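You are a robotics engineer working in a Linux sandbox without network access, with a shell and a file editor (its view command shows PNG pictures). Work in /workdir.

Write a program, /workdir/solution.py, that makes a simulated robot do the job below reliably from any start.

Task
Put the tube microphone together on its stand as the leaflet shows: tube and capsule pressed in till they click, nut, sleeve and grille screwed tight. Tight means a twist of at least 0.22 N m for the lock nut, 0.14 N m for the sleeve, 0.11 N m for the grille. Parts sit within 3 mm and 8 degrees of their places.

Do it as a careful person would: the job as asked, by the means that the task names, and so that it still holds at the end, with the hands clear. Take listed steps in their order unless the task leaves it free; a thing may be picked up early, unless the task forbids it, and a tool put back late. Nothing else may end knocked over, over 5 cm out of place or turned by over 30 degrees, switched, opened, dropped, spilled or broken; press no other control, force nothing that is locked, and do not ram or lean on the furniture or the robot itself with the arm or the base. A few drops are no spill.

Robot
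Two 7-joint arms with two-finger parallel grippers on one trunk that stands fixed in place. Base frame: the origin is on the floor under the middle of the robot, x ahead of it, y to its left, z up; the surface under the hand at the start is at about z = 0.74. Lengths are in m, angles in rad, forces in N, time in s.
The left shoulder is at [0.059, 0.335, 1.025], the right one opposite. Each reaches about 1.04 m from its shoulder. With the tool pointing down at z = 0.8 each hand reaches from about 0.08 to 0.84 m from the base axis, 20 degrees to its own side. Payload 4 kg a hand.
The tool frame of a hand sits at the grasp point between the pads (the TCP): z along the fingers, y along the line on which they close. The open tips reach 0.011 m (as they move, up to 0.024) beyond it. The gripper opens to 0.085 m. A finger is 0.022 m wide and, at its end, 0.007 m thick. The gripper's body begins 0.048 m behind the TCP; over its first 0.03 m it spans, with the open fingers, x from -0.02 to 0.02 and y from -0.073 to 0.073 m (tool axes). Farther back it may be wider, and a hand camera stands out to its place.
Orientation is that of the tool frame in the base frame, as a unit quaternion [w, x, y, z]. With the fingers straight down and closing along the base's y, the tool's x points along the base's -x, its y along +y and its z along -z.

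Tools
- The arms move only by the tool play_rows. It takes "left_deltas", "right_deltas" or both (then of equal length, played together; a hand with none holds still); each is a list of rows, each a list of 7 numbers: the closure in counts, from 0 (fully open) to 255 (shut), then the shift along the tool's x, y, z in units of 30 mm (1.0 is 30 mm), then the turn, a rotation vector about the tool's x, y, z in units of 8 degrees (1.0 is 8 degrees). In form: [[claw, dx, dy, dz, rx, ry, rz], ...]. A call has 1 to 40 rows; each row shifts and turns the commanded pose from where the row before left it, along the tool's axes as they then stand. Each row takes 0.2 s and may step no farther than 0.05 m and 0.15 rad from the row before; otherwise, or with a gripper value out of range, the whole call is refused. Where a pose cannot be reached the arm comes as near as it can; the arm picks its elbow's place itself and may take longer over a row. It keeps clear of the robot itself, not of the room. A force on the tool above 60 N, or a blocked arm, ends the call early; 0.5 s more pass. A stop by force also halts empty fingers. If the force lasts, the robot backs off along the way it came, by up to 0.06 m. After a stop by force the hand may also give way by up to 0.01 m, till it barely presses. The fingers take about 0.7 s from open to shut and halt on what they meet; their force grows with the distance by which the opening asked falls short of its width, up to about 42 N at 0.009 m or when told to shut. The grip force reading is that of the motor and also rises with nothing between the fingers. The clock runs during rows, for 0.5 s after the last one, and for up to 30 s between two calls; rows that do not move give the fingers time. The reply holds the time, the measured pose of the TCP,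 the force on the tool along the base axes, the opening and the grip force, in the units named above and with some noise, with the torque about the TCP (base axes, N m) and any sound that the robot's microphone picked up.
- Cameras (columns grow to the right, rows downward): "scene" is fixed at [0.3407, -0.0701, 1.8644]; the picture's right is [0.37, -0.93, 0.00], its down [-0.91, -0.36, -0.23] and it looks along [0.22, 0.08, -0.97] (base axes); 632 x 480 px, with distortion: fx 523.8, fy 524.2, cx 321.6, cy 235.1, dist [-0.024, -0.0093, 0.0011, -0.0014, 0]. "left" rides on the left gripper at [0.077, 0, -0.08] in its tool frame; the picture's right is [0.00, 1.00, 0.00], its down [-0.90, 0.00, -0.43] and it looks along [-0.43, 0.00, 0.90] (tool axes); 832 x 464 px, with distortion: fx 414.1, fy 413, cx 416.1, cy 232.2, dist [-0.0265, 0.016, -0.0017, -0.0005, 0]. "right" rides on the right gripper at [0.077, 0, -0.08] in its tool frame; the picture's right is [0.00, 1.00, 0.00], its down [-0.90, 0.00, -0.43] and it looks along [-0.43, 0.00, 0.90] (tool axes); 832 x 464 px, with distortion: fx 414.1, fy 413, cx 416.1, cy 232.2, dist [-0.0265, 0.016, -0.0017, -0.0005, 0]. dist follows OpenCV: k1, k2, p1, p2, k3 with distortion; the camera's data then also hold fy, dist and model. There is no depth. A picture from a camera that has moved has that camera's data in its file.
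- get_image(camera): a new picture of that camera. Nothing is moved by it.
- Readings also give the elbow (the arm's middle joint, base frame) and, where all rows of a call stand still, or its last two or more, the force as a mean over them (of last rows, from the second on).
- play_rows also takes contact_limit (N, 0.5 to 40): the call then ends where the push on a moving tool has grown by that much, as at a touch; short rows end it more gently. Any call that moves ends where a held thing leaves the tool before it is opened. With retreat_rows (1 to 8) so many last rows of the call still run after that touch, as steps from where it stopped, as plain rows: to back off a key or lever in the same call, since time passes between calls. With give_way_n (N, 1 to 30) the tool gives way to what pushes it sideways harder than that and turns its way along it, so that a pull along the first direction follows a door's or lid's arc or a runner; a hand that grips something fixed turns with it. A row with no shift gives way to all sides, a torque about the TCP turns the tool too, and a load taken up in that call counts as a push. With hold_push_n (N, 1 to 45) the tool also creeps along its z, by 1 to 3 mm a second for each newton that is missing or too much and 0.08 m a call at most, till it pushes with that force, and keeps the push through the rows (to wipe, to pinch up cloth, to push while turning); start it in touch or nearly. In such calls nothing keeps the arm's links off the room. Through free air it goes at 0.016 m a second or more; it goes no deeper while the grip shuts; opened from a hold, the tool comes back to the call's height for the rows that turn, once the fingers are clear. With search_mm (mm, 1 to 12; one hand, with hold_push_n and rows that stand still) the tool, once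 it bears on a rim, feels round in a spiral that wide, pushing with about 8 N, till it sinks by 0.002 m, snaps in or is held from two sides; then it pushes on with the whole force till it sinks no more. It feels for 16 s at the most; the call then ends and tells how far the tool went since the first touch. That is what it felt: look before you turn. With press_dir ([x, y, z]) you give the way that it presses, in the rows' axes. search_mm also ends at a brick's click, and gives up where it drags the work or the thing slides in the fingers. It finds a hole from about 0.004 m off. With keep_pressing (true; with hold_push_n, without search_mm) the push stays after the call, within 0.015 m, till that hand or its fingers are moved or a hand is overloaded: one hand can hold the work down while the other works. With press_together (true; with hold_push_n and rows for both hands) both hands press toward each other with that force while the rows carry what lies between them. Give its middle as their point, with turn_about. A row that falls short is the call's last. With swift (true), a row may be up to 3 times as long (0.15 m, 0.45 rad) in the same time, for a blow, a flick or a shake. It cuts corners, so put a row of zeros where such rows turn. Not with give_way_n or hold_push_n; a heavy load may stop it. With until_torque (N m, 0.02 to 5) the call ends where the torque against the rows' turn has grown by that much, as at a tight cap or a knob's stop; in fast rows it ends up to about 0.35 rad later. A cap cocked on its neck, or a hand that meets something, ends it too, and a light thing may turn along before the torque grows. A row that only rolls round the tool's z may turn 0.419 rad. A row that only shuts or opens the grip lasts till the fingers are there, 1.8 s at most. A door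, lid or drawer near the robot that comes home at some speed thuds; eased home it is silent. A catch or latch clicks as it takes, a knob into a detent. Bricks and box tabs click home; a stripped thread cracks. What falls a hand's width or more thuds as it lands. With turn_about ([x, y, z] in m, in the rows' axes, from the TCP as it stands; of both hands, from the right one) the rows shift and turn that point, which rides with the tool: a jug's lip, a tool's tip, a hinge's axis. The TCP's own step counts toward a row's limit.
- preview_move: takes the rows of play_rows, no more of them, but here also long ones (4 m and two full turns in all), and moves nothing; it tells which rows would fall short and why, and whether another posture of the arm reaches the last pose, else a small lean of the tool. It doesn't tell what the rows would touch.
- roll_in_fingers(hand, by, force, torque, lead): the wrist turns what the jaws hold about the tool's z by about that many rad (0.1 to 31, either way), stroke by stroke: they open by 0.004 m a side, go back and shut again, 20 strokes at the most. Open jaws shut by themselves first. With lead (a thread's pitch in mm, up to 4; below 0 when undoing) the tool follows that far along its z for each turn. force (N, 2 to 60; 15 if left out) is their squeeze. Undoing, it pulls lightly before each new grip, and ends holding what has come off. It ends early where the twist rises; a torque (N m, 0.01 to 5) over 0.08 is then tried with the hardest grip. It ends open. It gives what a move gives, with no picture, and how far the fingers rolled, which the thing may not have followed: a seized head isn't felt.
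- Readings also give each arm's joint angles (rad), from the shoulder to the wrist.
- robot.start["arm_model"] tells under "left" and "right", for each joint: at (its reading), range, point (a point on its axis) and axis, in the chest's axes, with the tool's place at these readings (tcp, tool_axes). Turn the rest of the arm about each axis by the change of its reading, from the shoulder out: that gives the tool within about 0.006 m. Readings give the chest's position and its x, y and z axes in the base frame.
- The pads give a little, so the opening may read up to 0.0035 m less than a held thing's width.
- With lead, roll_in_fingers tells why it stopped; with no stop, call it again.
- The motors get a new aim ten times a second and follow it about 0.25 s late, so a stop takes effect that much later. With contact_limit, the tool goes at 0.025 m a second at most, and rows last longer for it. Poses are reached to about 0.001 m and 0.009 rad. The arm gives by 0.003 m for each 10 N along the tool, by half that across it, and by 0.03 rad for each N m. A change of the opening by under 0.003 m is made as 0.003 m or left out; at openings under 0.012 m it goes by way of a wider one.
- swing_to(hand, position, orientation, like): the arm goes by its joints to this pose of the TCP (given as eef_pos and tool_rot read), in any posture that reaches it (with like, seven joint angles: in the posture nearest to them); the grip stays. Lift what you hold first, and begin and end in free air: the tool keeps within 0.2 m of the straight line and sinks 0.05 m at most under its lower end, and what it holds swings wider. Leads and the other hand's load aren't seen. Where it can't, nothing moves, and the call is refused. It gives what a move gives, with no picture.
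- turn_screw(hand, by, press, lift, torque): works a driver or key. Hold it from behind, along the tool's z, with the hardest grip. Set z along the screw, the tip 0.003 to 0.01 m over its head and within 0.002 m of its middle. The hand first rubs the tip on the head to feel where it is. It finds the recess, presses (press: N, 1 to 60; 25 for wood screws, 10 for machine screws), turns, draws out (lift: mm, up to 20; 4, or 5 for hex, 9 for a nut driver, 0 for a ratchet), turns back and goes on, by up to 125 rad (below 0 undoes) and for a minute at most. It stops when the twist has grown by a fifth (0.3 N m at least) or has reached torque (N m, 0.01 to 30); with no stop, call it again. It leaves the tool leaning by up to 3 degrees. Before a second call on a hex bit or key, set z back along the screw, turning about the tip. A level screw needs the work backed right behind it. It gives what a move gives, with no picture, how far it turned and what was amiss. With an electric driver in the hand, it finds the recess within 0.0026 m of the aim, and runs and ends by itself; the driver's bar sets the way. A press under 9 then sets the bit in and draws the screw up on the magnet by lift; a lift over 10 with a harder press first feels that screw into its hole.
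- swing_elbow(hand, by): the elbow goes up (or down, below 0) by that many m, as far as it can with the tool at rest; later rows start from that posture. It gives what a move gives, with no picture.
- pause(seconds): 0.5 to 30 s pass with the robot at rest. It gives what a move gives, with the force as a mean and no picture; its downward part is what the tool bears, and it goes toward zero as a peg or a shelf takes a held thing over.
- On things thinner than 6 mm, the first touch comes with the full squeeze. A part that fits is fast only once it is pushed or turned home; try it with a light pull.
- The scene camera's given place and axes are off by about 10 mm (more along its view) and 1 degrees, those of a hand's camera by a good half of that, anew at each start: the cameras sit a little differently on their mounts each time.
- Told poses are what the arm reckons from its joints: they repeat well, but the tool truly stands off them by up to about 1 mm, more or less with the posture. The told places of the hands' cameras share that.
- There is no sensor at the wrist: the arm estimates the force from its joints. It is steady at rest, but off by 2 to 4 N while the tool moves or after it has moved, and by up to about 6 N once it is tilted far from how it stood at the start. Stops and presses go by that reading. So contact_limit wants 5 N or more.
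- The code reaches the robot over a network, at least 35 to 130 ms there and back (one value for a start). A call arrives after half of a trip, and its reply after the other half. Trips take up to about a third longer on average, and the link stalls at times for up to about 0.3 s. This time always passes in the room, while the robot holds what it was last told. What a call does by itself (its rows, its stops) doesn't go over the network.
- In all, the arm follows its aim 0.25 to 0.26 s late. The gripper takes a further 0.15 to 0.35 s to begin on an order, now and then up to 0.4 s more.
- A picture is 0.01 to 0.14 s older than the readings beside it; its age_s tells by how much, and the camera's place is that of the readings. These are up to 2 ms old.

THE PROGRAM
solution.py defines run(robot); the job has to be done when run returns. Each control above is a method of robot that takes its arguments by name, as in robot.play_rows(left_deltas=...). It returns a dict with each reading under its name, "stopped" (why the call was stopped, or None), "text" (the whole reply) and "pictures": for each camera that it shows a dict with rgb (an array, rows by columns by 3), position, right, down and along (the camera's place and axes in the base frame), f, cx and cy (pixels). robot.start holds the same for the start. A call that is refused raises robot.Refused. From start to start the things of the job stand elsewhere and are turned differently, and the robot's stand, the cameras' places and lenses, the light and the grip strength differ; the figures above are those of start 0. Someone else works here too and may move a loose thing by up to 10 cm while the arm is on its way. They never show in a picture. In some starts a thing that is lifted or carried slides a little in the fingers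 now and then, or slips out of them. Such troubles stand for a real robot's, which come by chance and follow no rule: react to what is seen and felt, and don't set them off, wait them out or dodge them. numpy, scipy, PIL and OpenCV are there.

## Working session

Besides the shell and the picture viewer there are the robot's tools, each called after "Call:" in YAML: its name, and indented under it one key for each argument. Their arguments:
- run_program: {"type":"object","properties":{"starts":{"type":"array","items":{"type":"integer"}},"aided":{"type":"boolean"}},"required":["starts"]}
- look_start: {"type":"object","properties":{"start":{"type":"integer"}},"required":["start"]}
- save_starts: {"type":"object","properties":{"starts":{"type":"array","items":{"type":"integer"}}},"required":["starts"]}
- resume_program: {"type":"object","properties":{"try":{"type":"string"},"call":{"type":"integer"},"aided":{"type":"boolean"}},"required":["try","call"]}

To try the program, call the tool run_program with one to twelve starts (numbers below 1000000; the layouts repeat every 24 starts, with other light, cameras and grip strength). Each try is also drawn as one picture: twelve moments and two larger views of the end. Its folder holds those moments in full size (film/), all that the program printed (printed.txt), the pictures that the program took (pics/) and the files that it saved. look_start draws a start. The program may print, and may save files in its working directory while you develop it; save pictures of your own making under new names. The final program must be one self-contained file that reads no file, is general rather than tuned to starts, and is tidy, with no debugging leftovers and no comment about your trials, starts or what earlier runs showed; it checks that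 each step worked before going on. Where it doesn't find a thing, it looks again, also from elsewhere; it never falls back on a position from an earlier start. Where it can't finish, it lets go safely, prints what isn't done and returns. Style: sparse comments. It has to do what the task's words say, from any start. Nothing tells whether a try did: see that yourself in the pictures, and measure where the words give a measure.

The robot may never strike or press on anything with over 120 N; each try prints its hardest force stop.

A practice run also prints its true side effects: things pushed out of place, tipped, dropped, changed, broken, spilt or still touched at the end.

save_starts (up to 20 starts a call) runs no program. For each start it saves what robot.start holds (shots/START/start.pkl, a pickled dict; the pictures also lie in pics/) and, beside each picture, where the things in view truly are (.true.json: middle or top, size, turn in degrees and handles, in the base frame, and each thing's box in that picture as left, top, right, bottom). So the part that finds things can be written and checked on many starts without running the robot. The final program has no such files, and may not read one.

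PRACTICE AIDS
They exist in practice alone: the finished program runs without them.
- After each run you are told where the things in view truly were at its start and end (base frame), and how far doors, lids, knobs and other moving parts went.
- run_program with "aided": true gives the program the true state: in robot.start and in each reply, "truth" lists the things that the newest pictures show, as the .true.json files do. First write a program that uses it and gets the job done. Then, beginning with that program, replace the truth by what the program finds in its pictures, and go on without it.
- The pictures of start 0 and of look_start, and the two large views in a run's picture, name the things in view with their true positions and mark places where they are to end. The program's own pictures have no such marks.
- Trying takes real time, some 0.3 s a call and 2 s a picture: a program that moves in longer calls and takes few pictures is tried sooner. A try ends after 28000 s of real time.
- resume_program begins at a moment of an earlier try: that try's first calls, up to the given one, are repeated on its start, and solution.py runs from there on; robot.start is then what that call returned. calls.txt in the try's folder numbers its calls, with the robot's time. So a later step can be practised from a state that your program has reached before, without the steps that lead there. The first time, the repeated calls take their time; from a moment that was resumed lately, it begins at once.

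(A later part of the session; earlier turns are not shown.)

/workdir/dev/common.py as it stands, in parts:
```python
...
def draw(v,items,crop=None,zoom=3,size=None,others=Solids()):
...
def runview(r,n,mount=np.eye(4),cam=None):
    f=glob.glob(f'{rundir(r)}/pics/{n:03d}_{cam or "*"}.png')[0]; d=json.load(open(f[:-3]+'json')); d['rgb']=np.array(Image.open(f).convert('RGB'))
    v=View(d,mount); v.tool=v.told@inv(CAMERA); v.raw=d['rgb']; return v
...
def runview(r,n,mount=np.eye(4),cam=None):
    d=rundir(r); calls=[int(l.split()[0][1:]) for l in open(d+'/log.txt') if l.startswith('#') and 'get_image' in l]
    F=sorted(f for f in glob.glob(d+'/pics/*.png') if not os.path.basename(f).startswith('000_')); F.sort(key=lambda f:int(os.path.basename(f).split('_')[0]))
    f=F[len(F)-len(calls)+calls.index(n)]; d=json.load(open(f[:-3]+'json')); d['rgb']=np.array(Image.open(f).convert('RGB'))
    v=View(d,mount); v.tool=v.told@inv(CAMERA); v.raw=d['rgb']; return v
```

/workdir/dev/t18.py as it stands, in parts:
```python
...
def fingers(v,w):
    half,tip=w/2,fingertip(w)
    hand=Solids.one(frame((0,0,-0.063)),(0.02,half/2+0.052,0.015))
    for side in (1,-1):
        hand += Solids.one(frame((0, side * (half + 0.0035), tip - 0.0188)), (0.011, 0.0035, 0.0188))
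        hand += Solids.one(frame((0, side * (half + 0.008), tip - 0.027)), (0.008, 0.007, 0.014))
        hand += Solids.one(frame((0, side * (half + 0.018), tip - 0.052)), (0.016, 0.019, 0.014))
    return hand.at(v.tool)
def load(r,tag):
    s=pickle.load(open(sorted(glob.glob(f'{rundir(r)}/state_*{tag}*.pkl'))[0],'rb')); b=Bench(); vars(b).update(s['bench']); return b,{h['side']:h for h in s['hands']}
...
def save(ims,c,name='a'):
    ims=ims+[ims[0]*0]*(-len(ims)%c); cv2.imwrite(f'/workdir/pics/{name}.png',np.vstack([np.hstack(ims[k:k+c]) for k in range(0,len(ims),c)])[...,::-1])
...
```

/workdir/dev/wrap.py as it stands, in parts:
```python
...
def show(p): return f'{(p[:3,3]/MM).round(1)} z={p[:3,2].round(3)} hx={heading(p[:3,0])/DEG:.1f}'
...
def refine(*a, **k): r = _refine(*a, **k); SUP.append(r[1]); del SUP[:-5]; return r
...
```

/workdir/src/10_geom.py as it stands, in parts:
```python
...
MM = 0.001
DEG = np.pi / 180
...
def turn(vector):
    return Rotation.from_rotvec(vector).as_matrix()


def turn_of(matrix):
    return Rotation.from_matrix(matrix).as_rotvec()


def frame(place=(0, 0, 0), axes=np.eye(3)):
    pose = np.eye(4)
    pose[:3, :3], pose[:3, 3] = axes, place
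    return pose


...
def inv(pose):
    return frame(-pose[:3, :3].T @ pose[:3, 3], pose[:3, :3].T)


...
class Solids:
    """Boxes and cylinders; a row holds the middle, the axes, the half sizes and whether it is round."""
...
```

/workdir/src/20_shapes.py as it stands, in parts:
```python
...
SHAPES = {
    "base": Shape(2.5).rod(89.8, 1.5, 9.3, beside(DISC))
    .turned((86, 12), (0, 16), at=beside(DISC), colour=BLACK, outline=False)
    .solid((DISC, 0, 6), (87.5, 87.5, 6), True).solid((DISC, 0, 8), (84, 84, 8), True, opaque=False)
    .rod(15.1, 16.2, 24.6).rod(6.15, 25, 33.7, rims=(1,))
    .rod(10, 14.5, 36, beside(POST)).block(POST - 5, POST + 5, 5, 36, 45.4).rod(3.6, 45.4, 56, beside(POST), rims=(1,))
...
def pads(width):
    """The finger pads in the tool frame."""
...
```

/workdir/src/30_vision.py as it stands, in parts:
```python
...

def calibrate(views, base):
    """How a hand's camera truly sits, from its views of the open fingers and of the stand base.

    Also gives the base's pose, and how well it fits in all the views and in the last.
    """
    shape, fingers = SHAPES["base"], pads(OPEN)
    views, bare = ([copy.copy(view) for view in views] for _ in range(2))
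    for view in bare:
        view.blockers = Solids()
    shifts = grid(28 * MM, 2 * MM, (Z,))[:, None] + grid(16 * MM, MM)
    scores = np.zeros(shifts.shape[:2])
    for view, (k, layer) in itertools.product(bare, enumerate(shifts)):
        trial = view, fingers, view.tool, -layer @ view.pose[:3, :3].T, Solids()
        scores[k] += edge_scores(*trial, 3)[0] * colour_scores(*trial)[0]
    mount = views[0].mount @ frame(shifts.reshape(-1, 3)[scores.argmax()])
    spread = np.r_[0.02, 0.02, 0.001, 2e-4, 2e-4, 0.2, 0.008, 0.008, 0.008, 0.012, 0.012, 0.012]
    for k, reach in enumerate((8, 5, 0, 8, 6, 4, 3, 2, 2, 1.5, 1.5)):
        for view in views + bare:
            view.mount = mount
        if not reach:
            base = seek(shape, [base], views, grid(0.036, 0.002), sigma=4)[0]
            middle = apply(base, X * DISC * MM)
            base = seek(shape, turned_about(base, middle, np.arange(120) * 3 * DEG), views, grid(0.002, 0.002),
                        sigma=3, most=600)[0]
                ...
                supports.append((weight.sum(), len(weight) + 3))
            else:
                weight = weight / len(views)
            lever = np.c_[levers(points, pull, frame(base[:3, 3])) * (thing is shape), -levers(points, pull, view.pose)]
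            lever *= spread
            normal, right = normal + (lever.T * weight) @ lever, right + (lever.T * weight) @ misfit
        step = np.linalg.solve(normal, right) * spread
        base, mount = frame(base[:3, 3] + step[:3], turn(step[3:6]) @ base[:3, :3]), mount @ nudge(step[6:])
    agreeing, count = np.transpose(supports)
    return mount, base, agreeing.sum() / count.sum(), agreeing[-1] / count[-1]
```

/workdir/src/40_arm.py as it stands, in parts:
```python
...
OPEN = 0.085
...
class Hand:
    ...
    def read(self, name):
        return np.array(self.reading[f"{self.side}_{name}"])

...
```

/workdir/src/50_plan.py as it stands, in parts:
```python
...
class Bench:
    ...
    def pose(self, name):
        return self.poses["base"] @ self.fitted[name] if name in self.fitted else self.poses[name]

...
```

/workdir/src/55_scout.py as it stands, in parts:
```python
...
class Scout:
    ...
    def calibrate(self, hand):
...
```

```bash
cd /workdir; for r in runs/03[1-7]*; do echo "$r"; grep -h calibrate $r/log.txt | cut -c12-120; done | head -220
```

```text
runs/031_start241
 [  2.8  -1.4 -12.2] [ 0.2  -0.    0.31] [706.7 136.4 740.6] z=[ 0. -0.  1.] hx=170.9 [0.52 0.56]
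 [ 5.5 -2.2  2.2] [ 1.03 -0.42 -0.76] [707.7 135.7 741. ] z=[0. 0. 1.] hx=171.2 [0.39 0.37]
 [ 5.6 -2.1  2.4] [ 1.09 -0.46 -0.72] [707.3 135.9 740.2] z=[-0. -0.  1.] hx=171.0 [0.52 0.39]
 [  2.5  -1.7 -12.3] [ 0.05 -0.02  0.02] [707.7 135.8 741.3] z=[-0.  0.  1.] hx=171.1 [0.54 0.34]
runs/031_start243
 [-3.7  1.5 21.1] [-0.35  0.82  0.34] [673.1 166.6 739.8] z=[0. 0. 1.] hx=14.9 [0.58 0.65]
 [-0.3  4.3 -6.2] [-0.06 -0.8  -0.13] [673.  166.7 739.2] z=[ 0. -0.  1.] hx=15.0 [0.42 0.37]
 [-1.1  4.2 -5.9] [-0.12 -0.51 -0.31] [672.6 166.8 740.1] z=[ 0. -0.  1.] hx=15.2 [0.56 0.4 ]
 [-5.2 -0.1 20. ] [-0.58  0.94  0.13] [673.2 167.7 741. ] z=[0. 0. 1.] hx=15.1 [0.33 0.25]
runs/031_start244
 [6.1 1.1 4.2] [-0.02 -0.26  0.01] [537.9  38.5 740. ] z=[0. 0. 1.] hx=-85.4 [0.55 0.65]
 [-0.4  0.4 -1.4] [-0.27  0.02  0.55] [539.1  38.6 740.5] z=[-0. -0.  1.] hx=-85.6 [0.55 0.53]
 [-0.5 -0.5 -0.1] [-0.52  0.14  0.63] [540.1  38.9 740.4] z=[-0. -0.  1.] hx=-85.5 [0.6 0.5]
 [6.1 0.9 4.2] [-0.17 -0.21  0.07] [538.9  39.1 740.2] z=[ 0. -0.  1.] hx=-85.6 [0.61 0.48]
runs/031_start248
 [-3.9  0.2  5.6] [ 0.2  -0.2  -0.22] [537.4 226.2 740.4] z=[ 0. -0.  1.] hx=179.9 [0.52 0.67]
 [ 1.3  2.1 -3.8] [0.33 0.67 0.08] [536.9 229.3 740.7] z=[ 0. -0.  1.] hx=-179.9 [0.5  0.12]
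 [ 2.6  1.6 -2.8] [0.16 0.29 0.57] [539.3 227.7 740. ] z=[-0. -0.  1.] hx=179.5 [0.58 0.42]
 [-3.8  0.1  5. ] [-0.02 -0.21 -0.12] [538.9 226.1 740.6] z=[-0.  0.  1.] hx=179.6 [0.55 0.32]
runs/031_start249
 [ 8.8 -4.  -0.8] [ 0.44 -0.43 -0.31] [516.4  69.7 740. ] z=[ 0. -0.  1.] hx=-3.6 [0.51 0.7 ]
 [ 4.8 -0.9 -9.2] [ 0.09 -0.19  0.42] [517.6  68.6 740.6] z=[0. 0. 1.] hx=-3.6 [0.56 0.54]
 [ 4.4 -0.8 -9.3] [ 0.14 -0.06  0.32] [517.3  69.1 740.5] z=[-0. -0.  1.] hx=-3.4 [0.6  0.49]
 [ 9.  -4.1 -0.7] [ 0.41 -0.51 -0.3 ] [516.2  69.2 740.5] z=[-0.  0.  1.] hx=-3.5 [0.61 0.41]
runs/031_start266
 [ 6.4 -1.6 -3.3] [ 0.03 -0.17 -0.01] [515.2 222.6 739.8] z=[ 0. -0.  1.] hx=102.8 [0.59 0.72]
 [ 7.1  0.6 -4.1] [ 1.1  -0.19 -0.01] [516.1 221.5 741. ] z=[-0. -0.  1.] hx=102.7 [0.53 0.  ]
 [ 6.9  0.4 -4. ] [ 0.98 -0.11 -0.09] [516.7 221.5 741.2] z=[-0. -0.  1.] hx=102.9 [0.46 0.01]
 [ 6.6  0.6 -3.7] [ 1.09 -0.04 -0.18] [496.5 313.7 741. ] z=[-0. -0.  1.] hx=102.1 [0.57 0.41]
 [ 6.2 -2.  -3.2] [-0.19 -0.13 -0.11] [495.9 314.8 740. ] z=[0. 0. 1.] hx=102.0 [0.55 0.41]
runs/032_start250
 [ 0.7 -2.1  6.9] [ 0.06  0.04 -0.39] [636.  102.4 740.3] z=[-0. -0.  1.] hx=-1.9 [0.53 0.68]
 [2.2 4.3 0.5] [ 0.11 -0.15  0.07] [634.1 102.8 740.5] z=[-0. -0.  1.] hx=-1.8 [0.52 0.51]
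 [2.5 3.8 1.3] [ 0.05 -0.19  0.25] [634.5 103.  740.4] z=[ 0. -0.  1.] hx=-2.0 [0.59 0.49]
 [ 1.2 -2.   7.1] [ 0.25 -0.19 -0.29] [634.8 101.7 740.1] z=[-0.  0.  1.] hx=-2.0 [0.59 0.44]
runs/032_start251
 [ 2.1 -4.8  0.2] [-0.24 -0.18 -0.54] [601.2 109.4 739.8] z=[ 0. -0.  1.] hx=-2.0 [0.57 0.75]
 [-6.2  2.1 -9.5] [ 0.15  0.05 -0.15] [601.9 109.6 741.1] z=[-0. -0.  1.] hx=-2.0 [0.52 0.48]
 [-5.9  1.6 -9.1] [0.07 0.03 0.12] [602.6 110.  741.7] z=[-0. -0.  1.] hx=-2.3 [0.63 0.46]
 [ 2.6 -4.7 -0. ] [-0.16 -0.34 -0.41] [600.7 109.1 740.2] z=[ 0. -0.  1.] hx=-2.1 [0.62 0.51]
runs/032_start253
 [ 0.  -4.5  0.3] [0.06 0.38 0.1 ] [671.5  94.1 739.9] z=[-0.  0.  1.] hx=-0.0 [0.52 0.64]
 [ 2.9  1.8 -1.1] [ 0.07 -0.4   0.15] [672.8  94.  740.6] z=[-0. -0.  1.] hx=-0.1 [0.49 0.51]
 [ 2.5  1.7 -0.9] [-0.01 -0.17  0.16] [672.2  94.8 740.8] z=[-0. -0.  1.] hx=0.0 [0.58 0.43]
 [ 0.3 -4.4  0.7] [0.13 0.32 0.19] [671.6  94.7 739.9] z=[-0. -0.  1.] hx=-0.2 [0.61 0.47]
runs/032_start255
 [-0.5  4.3 -1.3] [ 0.08 -0.03 -0.24] [626.9 245.1 739.3] z=[ 0. -0.  1.] hx=-6.8 [0.58 0.62]
 [ 1.7  0.5 -2.2] [-0.43 -0.04 -0.19] [627.  244.7 740.6] z=[-0. -0.  1.] hx=-6.9 [0.42 0.28]
 [ 1.4  0.5 -2.1] [-0.41  0.08 -0.24] [626.1 245.3 741.1] z=[-0. -0.  1.] hx=-7.0 [0.54 0.41]
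 [-0.3  4.9 -1.9] [ 0.32 -0.05 -0.1 ] [625.9 245.6 739.9] z=[ 0. -0.  1.] hx=-6.9 [0.58 0.43]
runs/032_start257
 [  3.    1.2 -14.1] [0.37 0.04 0.21] [473.2 157.1 739.2] z=[ 0. -0.  1.] hx=-121.7 [0.55 0.74]
 [-3.2 -5.  -6.9] [ 0.28  0.46 -0.07] [471.  158.  739.7] z=[ 0. -0.  1.] hx=-121.7 [0.54 0.41]
 [-4.7 -6.1 -5.5] [-0.13  0.83 -0.67] [473.7 157.4 740. ] z=[-0. -0.  1.] hx=-121.0 [0.61 0.44]
 [  2.4   2.  -15.6] [0.48 0.23 0.05] [473.5 158.3 739.8] z=[0. 0. 1.] hx=-121.7 [0.57 0.43]
runs/032_start272
 [-5.9  1.1 -8.4] [-1.08  0.26  1.41] [540.3 227.7 740.7] z=[-0.  0.  1.] hx=179.6 [0.55 0.7 ]
 [-2.   7.2 12.7] [-0.63  0.06 -0.35] [536.8 227.9 739.7] z=[ 0. -0.  1.] hx=-180.0 [0.48 0.  ]
 [-1.7  7.  12.8] [-0.84 -0.15 -0.37] [538.2 226.5 740. ] z=[-0.  0.  1.] hx=179.9 [0.53 0.36]
 [-6.   1.8 -8.7] [-0.7   0.21  1.21] [538.4 227.5 740.4] z=[0. 0. 1.] hx=179.8 [0.63 0.47]
runs/033_start259
 [-2.   3.6 -0.6] [ 0.01  0.63 -0.8 ] [644.8 140.3 739.4] z=[ 0. -0.  1.] hx=-84.3 [0.57 0.68]
 [-1.2 -0.8 -4.6] [ 0.05  0.46 -0.44] [644.3 139.4 739.9] z=[-0. -0.  1.] hx=-84.3 [0.51 0.52]
 [-1.5 -0.9 -4. ] [ 0.13  0.71 -0.26] [644.2 139.7 740.2] z=[ 0. -0.  1.] hx=-84.3 [0.65 0.54]
 [-1.9  3.9 -1.2] [ 0.06  0.65 -0.6 ] [645.  141.1 740.3] z=[-0. -0.  1.] hx=-84.4 [0.59 0.42]
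runs/033_start261
 [-2.9 -0.9 -2.3] [0.55 0.84 0.58] [908.4 -79.7 740.4] z=[-0. -0.  1.] hx=13.4 [0.09 0.1 ]
 [-1.3  1.   5.5] [-0.06  1.09 -0.42] [914.7 -81.8 740. ] z=[ 0. -0.  1.] hx=-79.8 [0.1 0.1]
 [-2.  -0.8 -2.4] [0.61 0.49 0.73] [477.6 110.8 739.5] z=[0. 0. 1.] hx=-7.7 [0.55 0.79]
 [1.  0.9 5.5] [-0.14  0.2   0.13] [475.6 109.5 740.1] z=[0. 0. 1.] hx=-7.9 [0.51 0.39]
 [0.2 1.  5.2] [-0.11  0.56  0.04] [475.8 110.2 740.5] z=[ 0. -0.  1.] hx=-7.6 [0.59 0.47]
 [-2.  -0.7 -2.3] [0.65 0.47 0.64] [477.5 111.  740.1] z=[0. 0. 1.] hx=-7.6 [0.59 0.46]
runs/033_start262
 [-3.5 -1.6  7.1] [-0.32 -0.1  -0.12] [686.   67.2 740.3] z=[0. 0. 1.] hx=8.0 [0.49 0.61]
 [ 2.  -0.7  1.5] [-0.27  0.05 -0.01] [688.1  68.2 740.8] z=[-0. -0.  1.] hx=8.0 [0.56 0.57]
 [ 1.5 -0.6  1.8] [-0.19  0.23 -0.1 ] [687.8  68.5 740.4] z=[ 0. -0.  1.] hx=8.1 [0.64 0.49]
 [-4.3 -1.9  7.4] [-0.4   0.19 -0.27] [686.4  68.2 740.2] z=[-0. -0.  1.] hx=8.2 [0.55 0.37]
runs/033_start264
 [-1.8 -4.3 -0.4] [-0.72  0.51 -0.03] [683.2  38.9 740.4] z=[-0. -0.  1.] hx=-100.8 [0.54 0.64]
 [ 2.9 -6.2 -5.2] [-0.12  0.47  0.15] [682.3  36.8 740.5] z=[-0. -0.  1.] hx=-101.1 [0.52 0.56]
 [ 1.9 -6.1 -5.1] [-0.03  0.77 -0.18] [681.2  37.1 740.7] z=[0. 0. 1.] hx=-100.7 [0.58 0.41]
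 [-1.8 -4.  -0.6] [-0.55  0.5  -0.1 ] [682.   38.1 740.5] z=[-0.  0.  1.] hx=-100.9 [0.61 0.47]
runs/033_start265
 [2.3 2.3 4.4] [ 0.24  0.08 -0.77] [706.5 136.1 740.8] z=[-0. -0.  1.] hx=171.0 [0.56 0.61]
 [ 2.5 -5.9  2.1] [ 0.23 -0.24 -1.46] [708.3 135.2 740.9] z=[-0. -0.  1.] hx=171.2 [0.41 0.41]
 [ 1.9 -5.5  1.8] [ 0.39 -0.07 -1.67] [707.6 135.6 740.6] z=[-0. -0.  1.] hx=171.3 [0.54 0.35]
 [2.3 2.4 4.4] [ 0.28  0.06 -0.88] [706.3 135.9 740.5] z=[0. 0. 1.] hx=171.2 [0.59 0.46]
runs/033_start267
 [ 0.1 -1.   4.3] [-0.55 -0.98 -0.26] [673.8 167.2 741.4] z=[-0. -0.  1.] hx=15.0 [0.52 0.59]
 [2.8 5.3 1.3] [ 0.3  -0.49 -0.46] [673.5 164.8 740.7] z=[-0. -0.  1.] hx=15.0 [0.48 0.45]
 [2.3 5.3 1.4] [ 0.33 -0.37 -0.71] [673.3 164.8 740.9] z=[-0.  0.  1.] hx=15.1 [0.56 0.44]
 [ 0.6 -0.7  4.5] [-0.31 -1.14 -0.15] [673.1 166.9 740.7] z=[ 0. -0.  1.] hx=14.9 [0.5  0.35]
runs/034_start251
 [ 2.1 -4.8  0.3] [-0.26 -0.2  -0.57] [601.4 109.2 740. ] z=[-0. -0.  1.] hx=-2.0 [0.58 0.75]
 [-6.2  2.2 -9.6] [ 0.21  0.08 -0.13] [601.7 109.8 740.7] z=[-0. -0.  1.] hx=-2.0 [0.51 0.47]
 [-6.2  1.8 -8.9] [ 0.06  0.13 -0.08] [602.5 109.8 741.5] z=[ 0. -0.  1.] hx=-2.1 [0.64 0.51]
 [ 2.4 -4.6  0.3] [-0.11 -0.3  -0.49] [600.6 109.1 739.8] z=[ 0. -0.  1.] hx=-2.1 [0.66 0.54]
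runs/034_start257
 [  3.    1.3 -14.1] [0.42 0.04 0.27] [472.8 157.3 739.1] z=[0. 0. 1.] hx=-121.8 [0.55 0.75]
 [-3.2 -5.  -6.8] [ 0.27  0.49 -0.04] [471.1 157.4 740. ] z=[ 0. -0.  1.] hx=-121.7 [0.55 0.41]
 [-2.5 -5.8 -6.6] [-0.14  0.32  0.24] [474.  157.2 741.1] z=[ 0. -0.  1.] hx=-122.1 [0.25 0.  ]
 [-2.9 -6.  -5.2] [-0.02  0.47  0.09] [454.5  99.5 739.4] z=[-0. -0.  1.] hx=-120.6 [0.63 0.5 ]
 [  2.7   1.7 -15.1] [0.45 0.22 0.31] [453.9 100.4 739.8] z=[-0. -0.  1.] hx=-120.6 [0.58 0.46]
runs/034_start259
 [-2.   3.4 -0.5] [-0.11  0.67 -0.74] [645.6 140.4 739.3] z=[ 0. -0.  1.] hx=-84.4 [0.56 0.69]
 [-1.1 -0.5 -4.7] [ 0.21  0.45 -0.41] [643.6 139.4 739.5] z=[ 0. -0.  1.] hx=-84.5 [0.51 0.51]
 [-1.6 -0.7 -4.4] [ 0.13  0.63 -0.46] [644.3 140.  740.7] z=[ 0. -0.  1.] hx=-84.3 [0.65 0.54]
 [-2.1  4.2 -1.4] [ 0.15  0.69 -0.79] [644.7 141.  740.2] z=[ 0. -0.  1.] hx=-84.3 [0.57 0.39]
runs/034_start261
 [-1.8 -0.7 -2.4] [0.65 0.45 0.77] [477.4 110.6 739.4] z=[0. 0. 1.] hx=-7.7 [0.56 0.76]
 [1.  0.8 5.5] [-0.2   0.18  0.14] [475.9 109.2 740.3] z=[0. 0. 1.] hx=-7.9 [0.5  0.32]
 [0.4 0.8 5.6] [-0.14  0.45  0.06] [475.6 110.1 740. ] z=[-0.  0.  1.] hx=-7.7 [0.22 0.  ]
runs/034_start262
 [-3.5 -1.7  7.2] [-0.32 -0.05 -0.04] [685.6  67.7 739.9] z=[0. 0. 1.] hx=8.0 [0.5  0.61]
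 [ 1.9 -0.7  1.5] [-0.3   0.1  -0.04] [687.9  68.3 741.3] z=[-0. -0.  1.] hx=8.0 [0.55 0.56]
 [ 1.6 -0.5  1.4] [-0.17  0.24 -0.08] [687.7  68.5 740.9] z=[ 0. -0.  1.] hx=8.0 [0.64 0.51]
 [-4.2 -1.9  7.6] [-0.4   0.16 -0.29] [686.5  68.2 740. ] z=[ 0. -0.  1.] hx=8.2 [0.54 0.35]
runs/034_start264
 [-1.7 -4.2 -0.5] [-0.67  0.57  0.17] [681.9  39.  739.7] z=[-0. -0.  1.] hx=-101.1 [0.53 0.62]
 [ 2.6 -6.3 -5.1] [-0.21  0.52  0.  ] [682.1  36.8 740.9] z=[-0. -0.  1.] hx=-100.9 [0.53 0.56]
 [ 1.9 -6.2 -5.4] [-0.11  0.81 -0.18] [680.9  37.4 741. ] z=[ 0. -0.  1.] hx=-100.7 [0.6  0.45]
 [-1.5 -4.  -0.5] [-0.55  0.4   0.  ] [682.1  37.9 740.3] z=[-0. -0.  1.] hx=-101.0 [0.63 0.49]
runs/035_start262
runs/036_start264
runs/037_start336
 [-1.8 -2.  -2.5] [-0.98  0.14  0.07] [682.2  36.2 740.3] z=[-0.  0.  1.] hx=-100.9 [0.52 0.64]
 [-3.8  3.7 -1.4] [ 0.16 -0.25 -0.2 ] [680.6  35.3 740.4] z=[0. 0. 1.] hx=-101.1 [0.58 0.6 ]
 [-4.2  3.7 -1.1] [ 0.18 -0.17 -0.4 ] [680.9  35.3 739.6] z=[0. 0. 1.] hx=-100.9 [0.65 0.51]
 [-1.9 -1.7 -2.6] [-0.83  0.19  0.07] [681.6  36.5 740.2] z=[0. 0. 1.] hx=-101.1 [0.64 0.52]
runs/037_start347
 [-0.3 -5.4  1.6] [ 0.73 -0.49  1.02] [600.1 110.7 738.6] z=[ 0. -0.  1.] hx=-2.2 [0.4  0.59]
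 [-0.1  0.6 -0.1] [-0.12  0.16  0.08] [602.6 108.8 740.6] z=[-0. -0.  1.] hx=-2.2 [0.51 0.49]
 [-0.9  0.7  0.1] [-0.1   0.47 -0.12] [602.3 109.5 740. ] z=[0. 0. 1.] hx=-1.8 [0.57 0.33]
 [-1.7 -3.8  0.5] [ 0.93 -0.42 -0.5 ] [601.3 108.1 739.9] z=[-0.  0.  1.] hx=-1.4 [0.39 0.15]
 [-3.  -4.8 -0.1] [ 0.67 -0.24 -0.8 ] [601.  107.9 740.4] z=[0. 0. 1.] hx=-0.7 [0.47 0.21]
runs/037_start353
 [-4.6 -3.6 -5.5] [-0.39  0.   -0.18] [473.2 155.5 740.1] z=[-0.  0.  1.] hx=-121.4 [0.5  0.25]
 [ 2.6 -3.8 -5.6] [ 0.2  -0.48  0.66] [473.7 156.  741.5] z=[-0. -0.  1.] hx=-121.9 [0.53 0.41]
 [ 2.7 -4.  -5.3] [ 0.09 -0.5   0.68] [474.4 156.2 740.8] z=[ 0. -0.  1.] hx=-122.0 [0.61 0.43]
 [-3.4 -2.7 -6.8] [-0.09 -0.28  0.38] [471.2 157.2 741.6] z=[ 0. -0.  1.] hx=-122.4 [0.55 0.33]
runs/037_start355
 [-1.   3.7 17.7] [-0.07  0.32  0.78] [645.4 140.4 740.2] z=[ 0. -0.  1.] hx=-84.3 [0.59 0.71]
 [  4.6  -2.7 -13.8] [ 0.4   0.13 -0.46] [646.1 139.2 740.8] z=[-0. -0.  1.] hx=-84.3 [0.52 0.53]
 [  4.6  -2.7 -13.7] [ 0.44  0.17 -0.33] [645.9 139.7 740.6] z=[-0. -0.  1.] hx=-84.4 [0.6  0.47]
 [-1.1  4.1 17.5] [0.13 0.27 0.61] [645.  139.4 740.2] z=[0. 0. 1.] hx=-84.3 [0.57 0.36]
runs/037_start357
 [ 0.5  2.7 -4.5] [ 0.26 -0.35  0.44] [474.5 109.3 739.9] z=[ 0. -0.  1.] hx=-7.5 [0.48 0.67]
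 [ -1.3  -2.6 -11.7] [ 0.02 -0.03  0.05] [477.  110.4 740.3] z=[ 0. -0.  1.] hx=-7.7 [0.5  0.37]
 [ -1.   -2.5 -11.8] [ 0.08 -0.1   0.15] [477.2 109.6 741.1] z=[ 0. -0.  1.] hx=-7.9 [0.53 0.37]
 [-0.9  1.9 -3.7] [ 0.06 -0.17 -0.59] [476.3 108.4 738.8] z=[0. 0. 1.] hx=-6.5 [0.47 0.16]
 [-4.2 -1.  -3.8] [-0.51  0.6  -1.15] [476.3 108.5 738.7] z=[0. 0. 1.] hx=-5.1 [0.37 0.3 ]
runs/037_start358
 [-0.3 -0.6 -2.3] [-0.24  0.2   0.13] [687.7  68.7 739.7] z=[0. 0. 1.] hx=8.0 [0.53 0.63]
 [ 0.2 -0.1  3.3] [0.23 0.32 0.37] [686.7  69.5 741. ] z=[-0. -0.  1.] hx=8.0 [0.51 0.52]
 [ 0.1 -7.5  2.2] [0.16 0.31 0.32] [682.9  75.5 741.6] z=[-0.  0.  1.] hx=8.1 [0.22 0.01]
 [ 0.  -0.3  3.2] [0.14 0.41 0.37] [690.9 136.8 741. ] z=[0. 0. 1.] hx=6.3 [0.48 0.34]
 [-0.9 -0.9 -2.1] [-0.35  0.42  0.  ] [692.5 136.4 740. ] z=[-0. -0.  1.] hx=6.6 [0.59 0.39]
```

```bash
cd /workdir/dev; cat > t70.py <<'E'
from t18 import *
import sys
def setup(r,side,ns):
    b,H=load(r,'ring'); 
    V=[]
    for n in ns:
        v=runview(r,n); v.table=H[side]['table']; v.blockers=fingers(v,OPEN); V.append(v)
    return b,H,V
if __name__=='__main__':
    r='037_start357'; ns=[3,7,9,28,30,34,36,40,42,46,48,52,56]
    b,H,V=setup(r,'left',ns)
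    base0=frame((0.4772,0.1096,0.740),turn(Z*-7.9*DEG))
    m0,base,s,l=calibrate(V[:3],base0); print(show(m0),turn_of(m0[:3,:3])/DEG,show(base),s,l)
    ims=[]
    for n,v in zip(ns,V):
        v.mount=m0
        p,sup=refine(SHAPES['base'],base,[v],(4e-3,4e-3,2e-3,1e-4,1e-4,0.03),None,Solids(),(8,6,4,3,2,2,1.5,1.5))
        bl=v.blockers; v.blockers=Solids()
        f,fs=refine(pads(OPEN),v.tool,[v],(2e-3,2e-3,2e-3,1e-4,1e-4,1e-4),v.tool); v.blockers=bl
        print(n,show(p),round(sup,2),'| fingers',((inv(v.tool)@f)[:3,3]/MM).round(2),round(fs,2),'| cam',v.pose[:3,3].round(3),v.pose[:3,2].round(2))
        ims.append(draw(v,[(SHAPES['base'],base)],size=400))
    save(ims,4)
E
python3 t70.py
```

```text
[ 0.45  2.67 -4.49] z=[-0.006 -0.004  1.   ] hx=0.4 [ 0.2446 -0.3453  0.4463] [474.58 109.34 739.89] z=[ 0. -0.  1.] hx=-7.6 0.476760332708446 0.6766884562448986
3 [474.67 109.08 739.67] z=[ 0. -0.  1.] hx=-7.5 0.48 | fingers [-0.08 -0.05  0.59] 0.5 | cam [0.344 0.421 1.125] [ 0.42 -0.01 -0.91]
7 [475.08 110.14 739.22] z=[ 0. -0.  1.] hx=-7.8 0.45 | fingers [-0.04 -0.01  0.08] 0.45 | cam [0.563 0.421 1.125] [ 0.43 -0.01 -0.9 ]
9 [474.63 109.54 738.81] z=[ 0. -0.  1.] hx=-8.0 0.69 | fingers [-0.05 -0.04  0.03] 0.44 | cam [0.543 0.139 1.125] [ 0.42 -0.01 -0.91]
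28 [476.54 107.82 739.58] z=[0. 0. 1.] hx=-7.4 0.62 | fingers [-0.08 -0.11  0.2 ] 0.51 | cam [0.547 0.107 0.988] [-0.25  0.01 -0.97]
30 [475.92 109.52 739.5 ] z=[ 0. -0.  1.] hx=-7.9 0.64 | fingers [-0.07 -0.08  0.22] 0.52 | cam [0.432 0.108 0.988] [ 0.26 -0.01 -0.97]
34 [476.89 110.33 740.21] z=[ 0. -0.  1.] hx=-7.8 0.42 | fingers [-0.07 -0.16  0.14] 0.52 | cam [0.49  0.276 0.924] [ 0.01 -0.71 -0.7 ]
36 [476.14 109.11 740.14] z=[ 0. -0.  1.] hx=-7.8 0.67 | fingers [-0.06 -0.14  0.27] 0.47 | cam [0.443 0.191 1.092] [ 0.13 -0.23 -0.96]
40 [476.36 108.21 738.31] z=[ 0. -0.  1.] hx=-7.9 0.67 | fingers [-0.04 -0.08  0.49] 0.5 | cam [0.442 0.023 1.091] [ 0.13  0.23 -0.96]
42 [476.21 108.65 738.64] z=[ 0. -0.  1.] hx=-8.2 0.59 | fingers [-0.09 -0.07  0.6 ] 0.48 | cam [ 0.474 -0.025  1.007] [ 0.    0.5  -0.86]
46 [476.57 110.03 739.83] z=[ 0. -0.  1.] hx=-7.8 0.57 | fingers [0.06 0.   0.08] 0.42 | cam [0.478 0.243 1.007] [ 0.   -0.51 -0.86]
48 [476.57 109.31 740.15] z=[ 0. -0.  1.] hx=-7.8 0.64 | fingers [-0.08 -0.15  0.5 ] 0.51 | cam [0.52  0.162 0.984] [-0.13 -0.23 -0.97]
52 [476.06 109.06 738.78] z=[ 0. -0.  1.] hx=-7.9 0.66 | fingers [ 0.02 -0.07  0.35] 0.47 | cam [0.458 0.051 0.984] [ 0.13  0.23 -0.96]
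56 [477.58 109.76 739.68] z=[ 0. -0.  1.] hx=-7.8 0.37 | fingers [-0.11  0.02  0.31] 0.47 | cam [0.491 0.272 0.925] [-0.01 -0.71 -0.71]
```

View /workdir/pics/a.png

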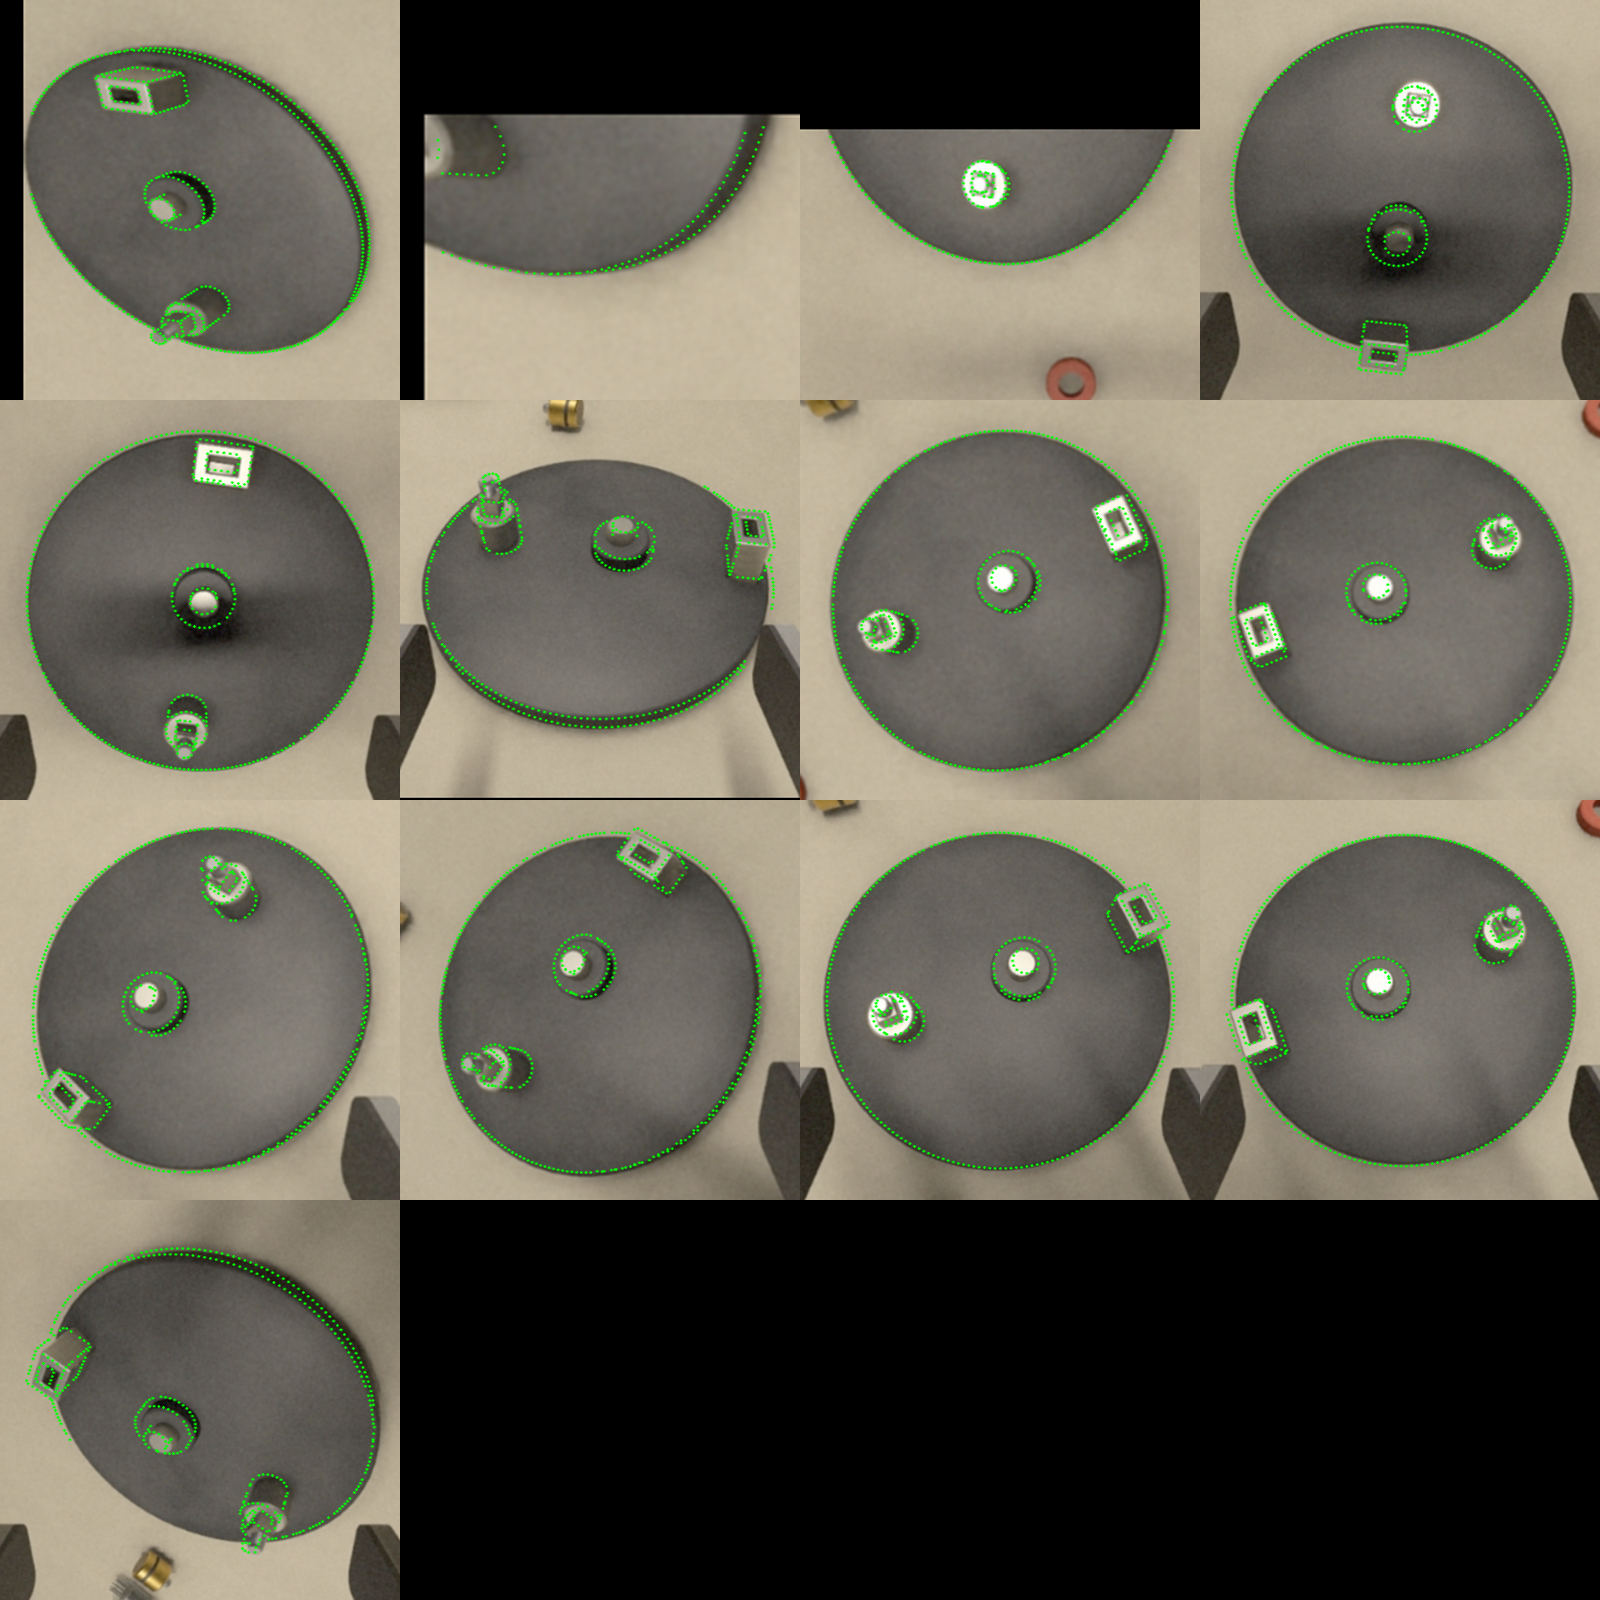

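```bash
cd /workdir/dev; cat > t71.py <<'E'
from t70 import *
src=open('/workdir/src/30_vision.py').read(); src=src[src.index('def calibrate'):]
src=src.replace("    agreeing, count =","        print(k,reach,(mount[:3,3]/MM).round(1),(turn_of(mount[:3,:3])/DEG).round(2),show(base),[round(a/b,2) for a,b in supports])\n    agreeing, count =").replace("    spread = np.r_[0.02","    print('coarse',(mount[:3,3]/MM).round(1))\n    spread = np.r_[0.02").replace("def calibrate","def cal2")
exec(src)
r='037_start357'; ns=[3,7,9,28,30,34,36,40,42,46,48,52,56]
b,H,V=setup(r,'left',ns)
base0=frame((0.4772,0.1096,0.740),turn(Z*-7.9*DEG))
m0,base,s,l=cal2(V[:3],base0)
for v in V: v.mount=m0
m1,*_=cal2(V[3:6],base0)
m2,*_=cal2(V[10:],base0)
ims=[]
for v in V[3:6]+V[10:]:
    v.blockers=Solids(); ims.append(draw(v,[(pads(OPEN),v.tool)],crop=(100,230,632,234),zoom=1.3))
save(ims,2)
E
python3 t71.py
```

```text
coarse [-1.  2. -4.]
0 8 [-0.2  1.7 -3.9] [-0.19 -0.32 -0.13] [477.2 109.6 740. ] z=[0. 0. 1.] hx=-7.9 []
1 5 [-0.   1.8 -4. ] [-0.14 -0.38 -0.09] [477.2 109.6 740. ] z=[0. 0. 1.] hx=-7.9 []
3 8 [ 0.4  2.8 -4.2] [ 0.5  -0.4   0.32] [473.92 108.45 738.79] z=[0. 0. 1.] hx=-7.5 [np.float64(0.62), np.float64(0.58), np.float64(0.52)]
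4 6 [ 0.6  3.  -4.3] [ 0.57 -0.47  0.37] [473.15 108.28 739.35] z=[0. 0. 1.] hx=-7.3 [np.float64(0.62), np.float64(0.56), np.float64(0.79)]
5 4 [ 0.6  3.  -4.3] [ 0.54 -0.49  0.37] [473.22 108.26 739.7 ] z=[0. 0. 1.] hx=-7.4 [np.float64(0.58), np.float64(0.5), np.float64(0.78)]
6 3 [ 0.6  3.  -4.3] [ 0.51 -0.48  0.38] [473.35 108.39 739.77] z=[0. 0. 1.] hx=-7.4 [np.float64(0.54), np.float64(0.43), np.float64(0.76)]
7 2 [ 0.6  2.9 -4.3] [ 0.46 -0.43  0.4 ] [473.6  108.65 739.7 ] z=[0. 0. 1.] hx=-7.4 [np.float64(0.49), np.float64(0.32), np.float64(0.7)]
8 2 [ 0.5  2.9 -4.4] [ 0.42 -0.42  0.41] [473.75 108.79 739.77] z=[0. 0. 1.] hx=-7.4 [np.float64(0.5), np.float64(0.29), np.float64(0.71)]
9 1.5 [ 0.5  2.8 -4.4] [ 0.33 -0.38  0.43] [474.17 109.09 739.82] z=[ 0. -0.  1.] hx=-7.5 [np.float64(0.46), np.float64(0.21), np.float64(0.66)]
10 1.5 [ 0.5  2.7 -4.5] [ 0.24 -0.35  0.45] [474.58 109.34 739.89] z=[ 0. -0.  1.] hx=-7.6 [np.float64(0.47), np.float64(0.19), np.float64(0.68)]
coarse [ 0.5  2.7 -4.5]
0 8 [-0.   1.7 -3.9] [-0.18 -0.36 -0.11] [477.2 109.6 740. ] z=[0. 0. 1.] hx=-7.9 []
1 5 [ 0.   1.8 -4. ] [-0.14 -0.37 -0.1 ] [477.2 109.6 740. ] z=[0. 0. 1.] hx=-7.9 []
3 8 [-0.2  2.1 -3.5] [ 0.07 -0.29 -0.19] [476.61 108.78 738.74] z=[0. 0. 1.] hx=-7.2 [np.float64(0.54), np.float64(0.71), np.float64(0.46)]
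4 6 [-0.4  2.1 -3.5] [ 0.1  -0.26 -0.29] [476.49 108.62 738.67] z=[0. 0. 1.] hx=-7.0 [np.float64(0.68), np.float64(0.77), np.float64(0.48)]
5 4 [-0.6  2.  -3.5] [ 0.08 -0.22 -0.41] [476.43 108.54 738.68] z=[0. 0. 1.] hx=-6.8 [np.float64(0.68), np.float64(0.73), np.float64(0.39)]
6 3 [-0.7  2.  -3.5] [ 0.07 -0.2  -0.48] [476.4  108.49 738.71] z=[0. 0. 1.] hx=-6.8 [np.float64(0.67), np.float64(0.7), np.float64(0.32)]
7 2 [-0.8  2.  -3.6] [ 0.06 -0.17 -0.56] [476.35 108.43 738.74] z=[0. 0. 1.] hx=-6.6 [np.float64(0.62), np.float64(0.65), np.float64(0.23)]
8 2 [-0.9  1.9 -3.6] [ 0.06 -0.16 -0.59] [476.33 108.4  738.76] z=[0. 0. 1.] hx=-6.5 [np.float64(0.65), np.float64(0.66), np.float64(0.23)]
9 1.5 [-0.9  1.9 -3.7] [ 0.06 -0.16 -0.6 ] [476.3  108.38 738.79] z=[0. 0. 1.] hx=-6.5 [np.float64(0.61), np.float64(0.62), np.float64(0.17)]
10 1.5 [-0.9  1.9 -3.7] [ 0.06 -0.17 -0.58] [476.28 108.38 738.81] z=[0. 0. 1.] hx=-6.5 [np.float64(0.63), np.float64(0.63), np.float64(0.16)]
coarse [ -3.4  -2.3 -14.5]
0 8 [ -3.9  -4.2 -13.4] [-1.02 -0.11  0.36] [477.2 109.6 740. ] z=[0. 0. 1.] hx=-7.9 []
1 5 [ -3.8  -3.7 -13.4] [-0.78 -0.1   0.45] [477.2 109.6 740. ] z=[0. 0. 1.] hx=-7.9 []
3 8 [-4.  -2.3 -9.7] [-0.61  0.19 -0.24] [475.8  108.72 740.22] z=[-0.  0.  1.] hx=-5.0 [np.float64(0.31), np.float64(0.38), np.float64(0.2)]
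4 6 [-4.4 -1.8 -7.2] [-0.59  0.47 -0.72] [476.   108.66 740.02] z=[-0.  0.  1.] hx=-4.8 [np.float64(0.37), np.float64(0.47), np.float64(0.23)]
5 4 [-5.  -2.8 -5.4] [-0.84  0.72 -0.87] [476.01 108.57 739.52] z=[-0.  0.  1.] hx=-4.9 [np.float64(0.39), np.float64(0.53), np.float64(0.24)]
6 3 [-4.9 -2.7 -4.7] [-0.85  0.72 -0.84] [476.07 108.55 739.18] z=[-0.  0.  1.] hx=-5.0 [np.float64(0.45), np.float64(0.57), np.float64(0.27)]
7 2 [-4.4 -2.2 -4.3] [-0.76  0.63 -0.89] [476.14 108.54 738.93] z=[-0.  0.  1.] hx=-5.1 [np.float64(0.42), np.float64(0.48), np.float64(0.24)]
8 2 [-4.  -1.5 -4. ] [-0.61  0.56 -0.93] [476.2  108.54 738.82] z=[0. 0. 1.] hx=-5.2 [np.float64(0.47), np.float64(0.45), np.float64(0.28)]
9 1.5 [-4.  -1.2 -3.9] [-0.54  0.57 -1.04] [476.24 108.52 738.8 ] z=[0. 0. 1.] hx=-5.1 [np.float64(0.42), np.float64(0.37), np.float64(0.28)]
10 1.5 [-4.  -0.7 -3.8] [-0.45  0.57 -1.13] [476.27 108.52 738.79] z=[0. 0. 1.] hx=-5.1 [np.float64(0.45), np.float64(0.37), np.float64(0.3)]
```

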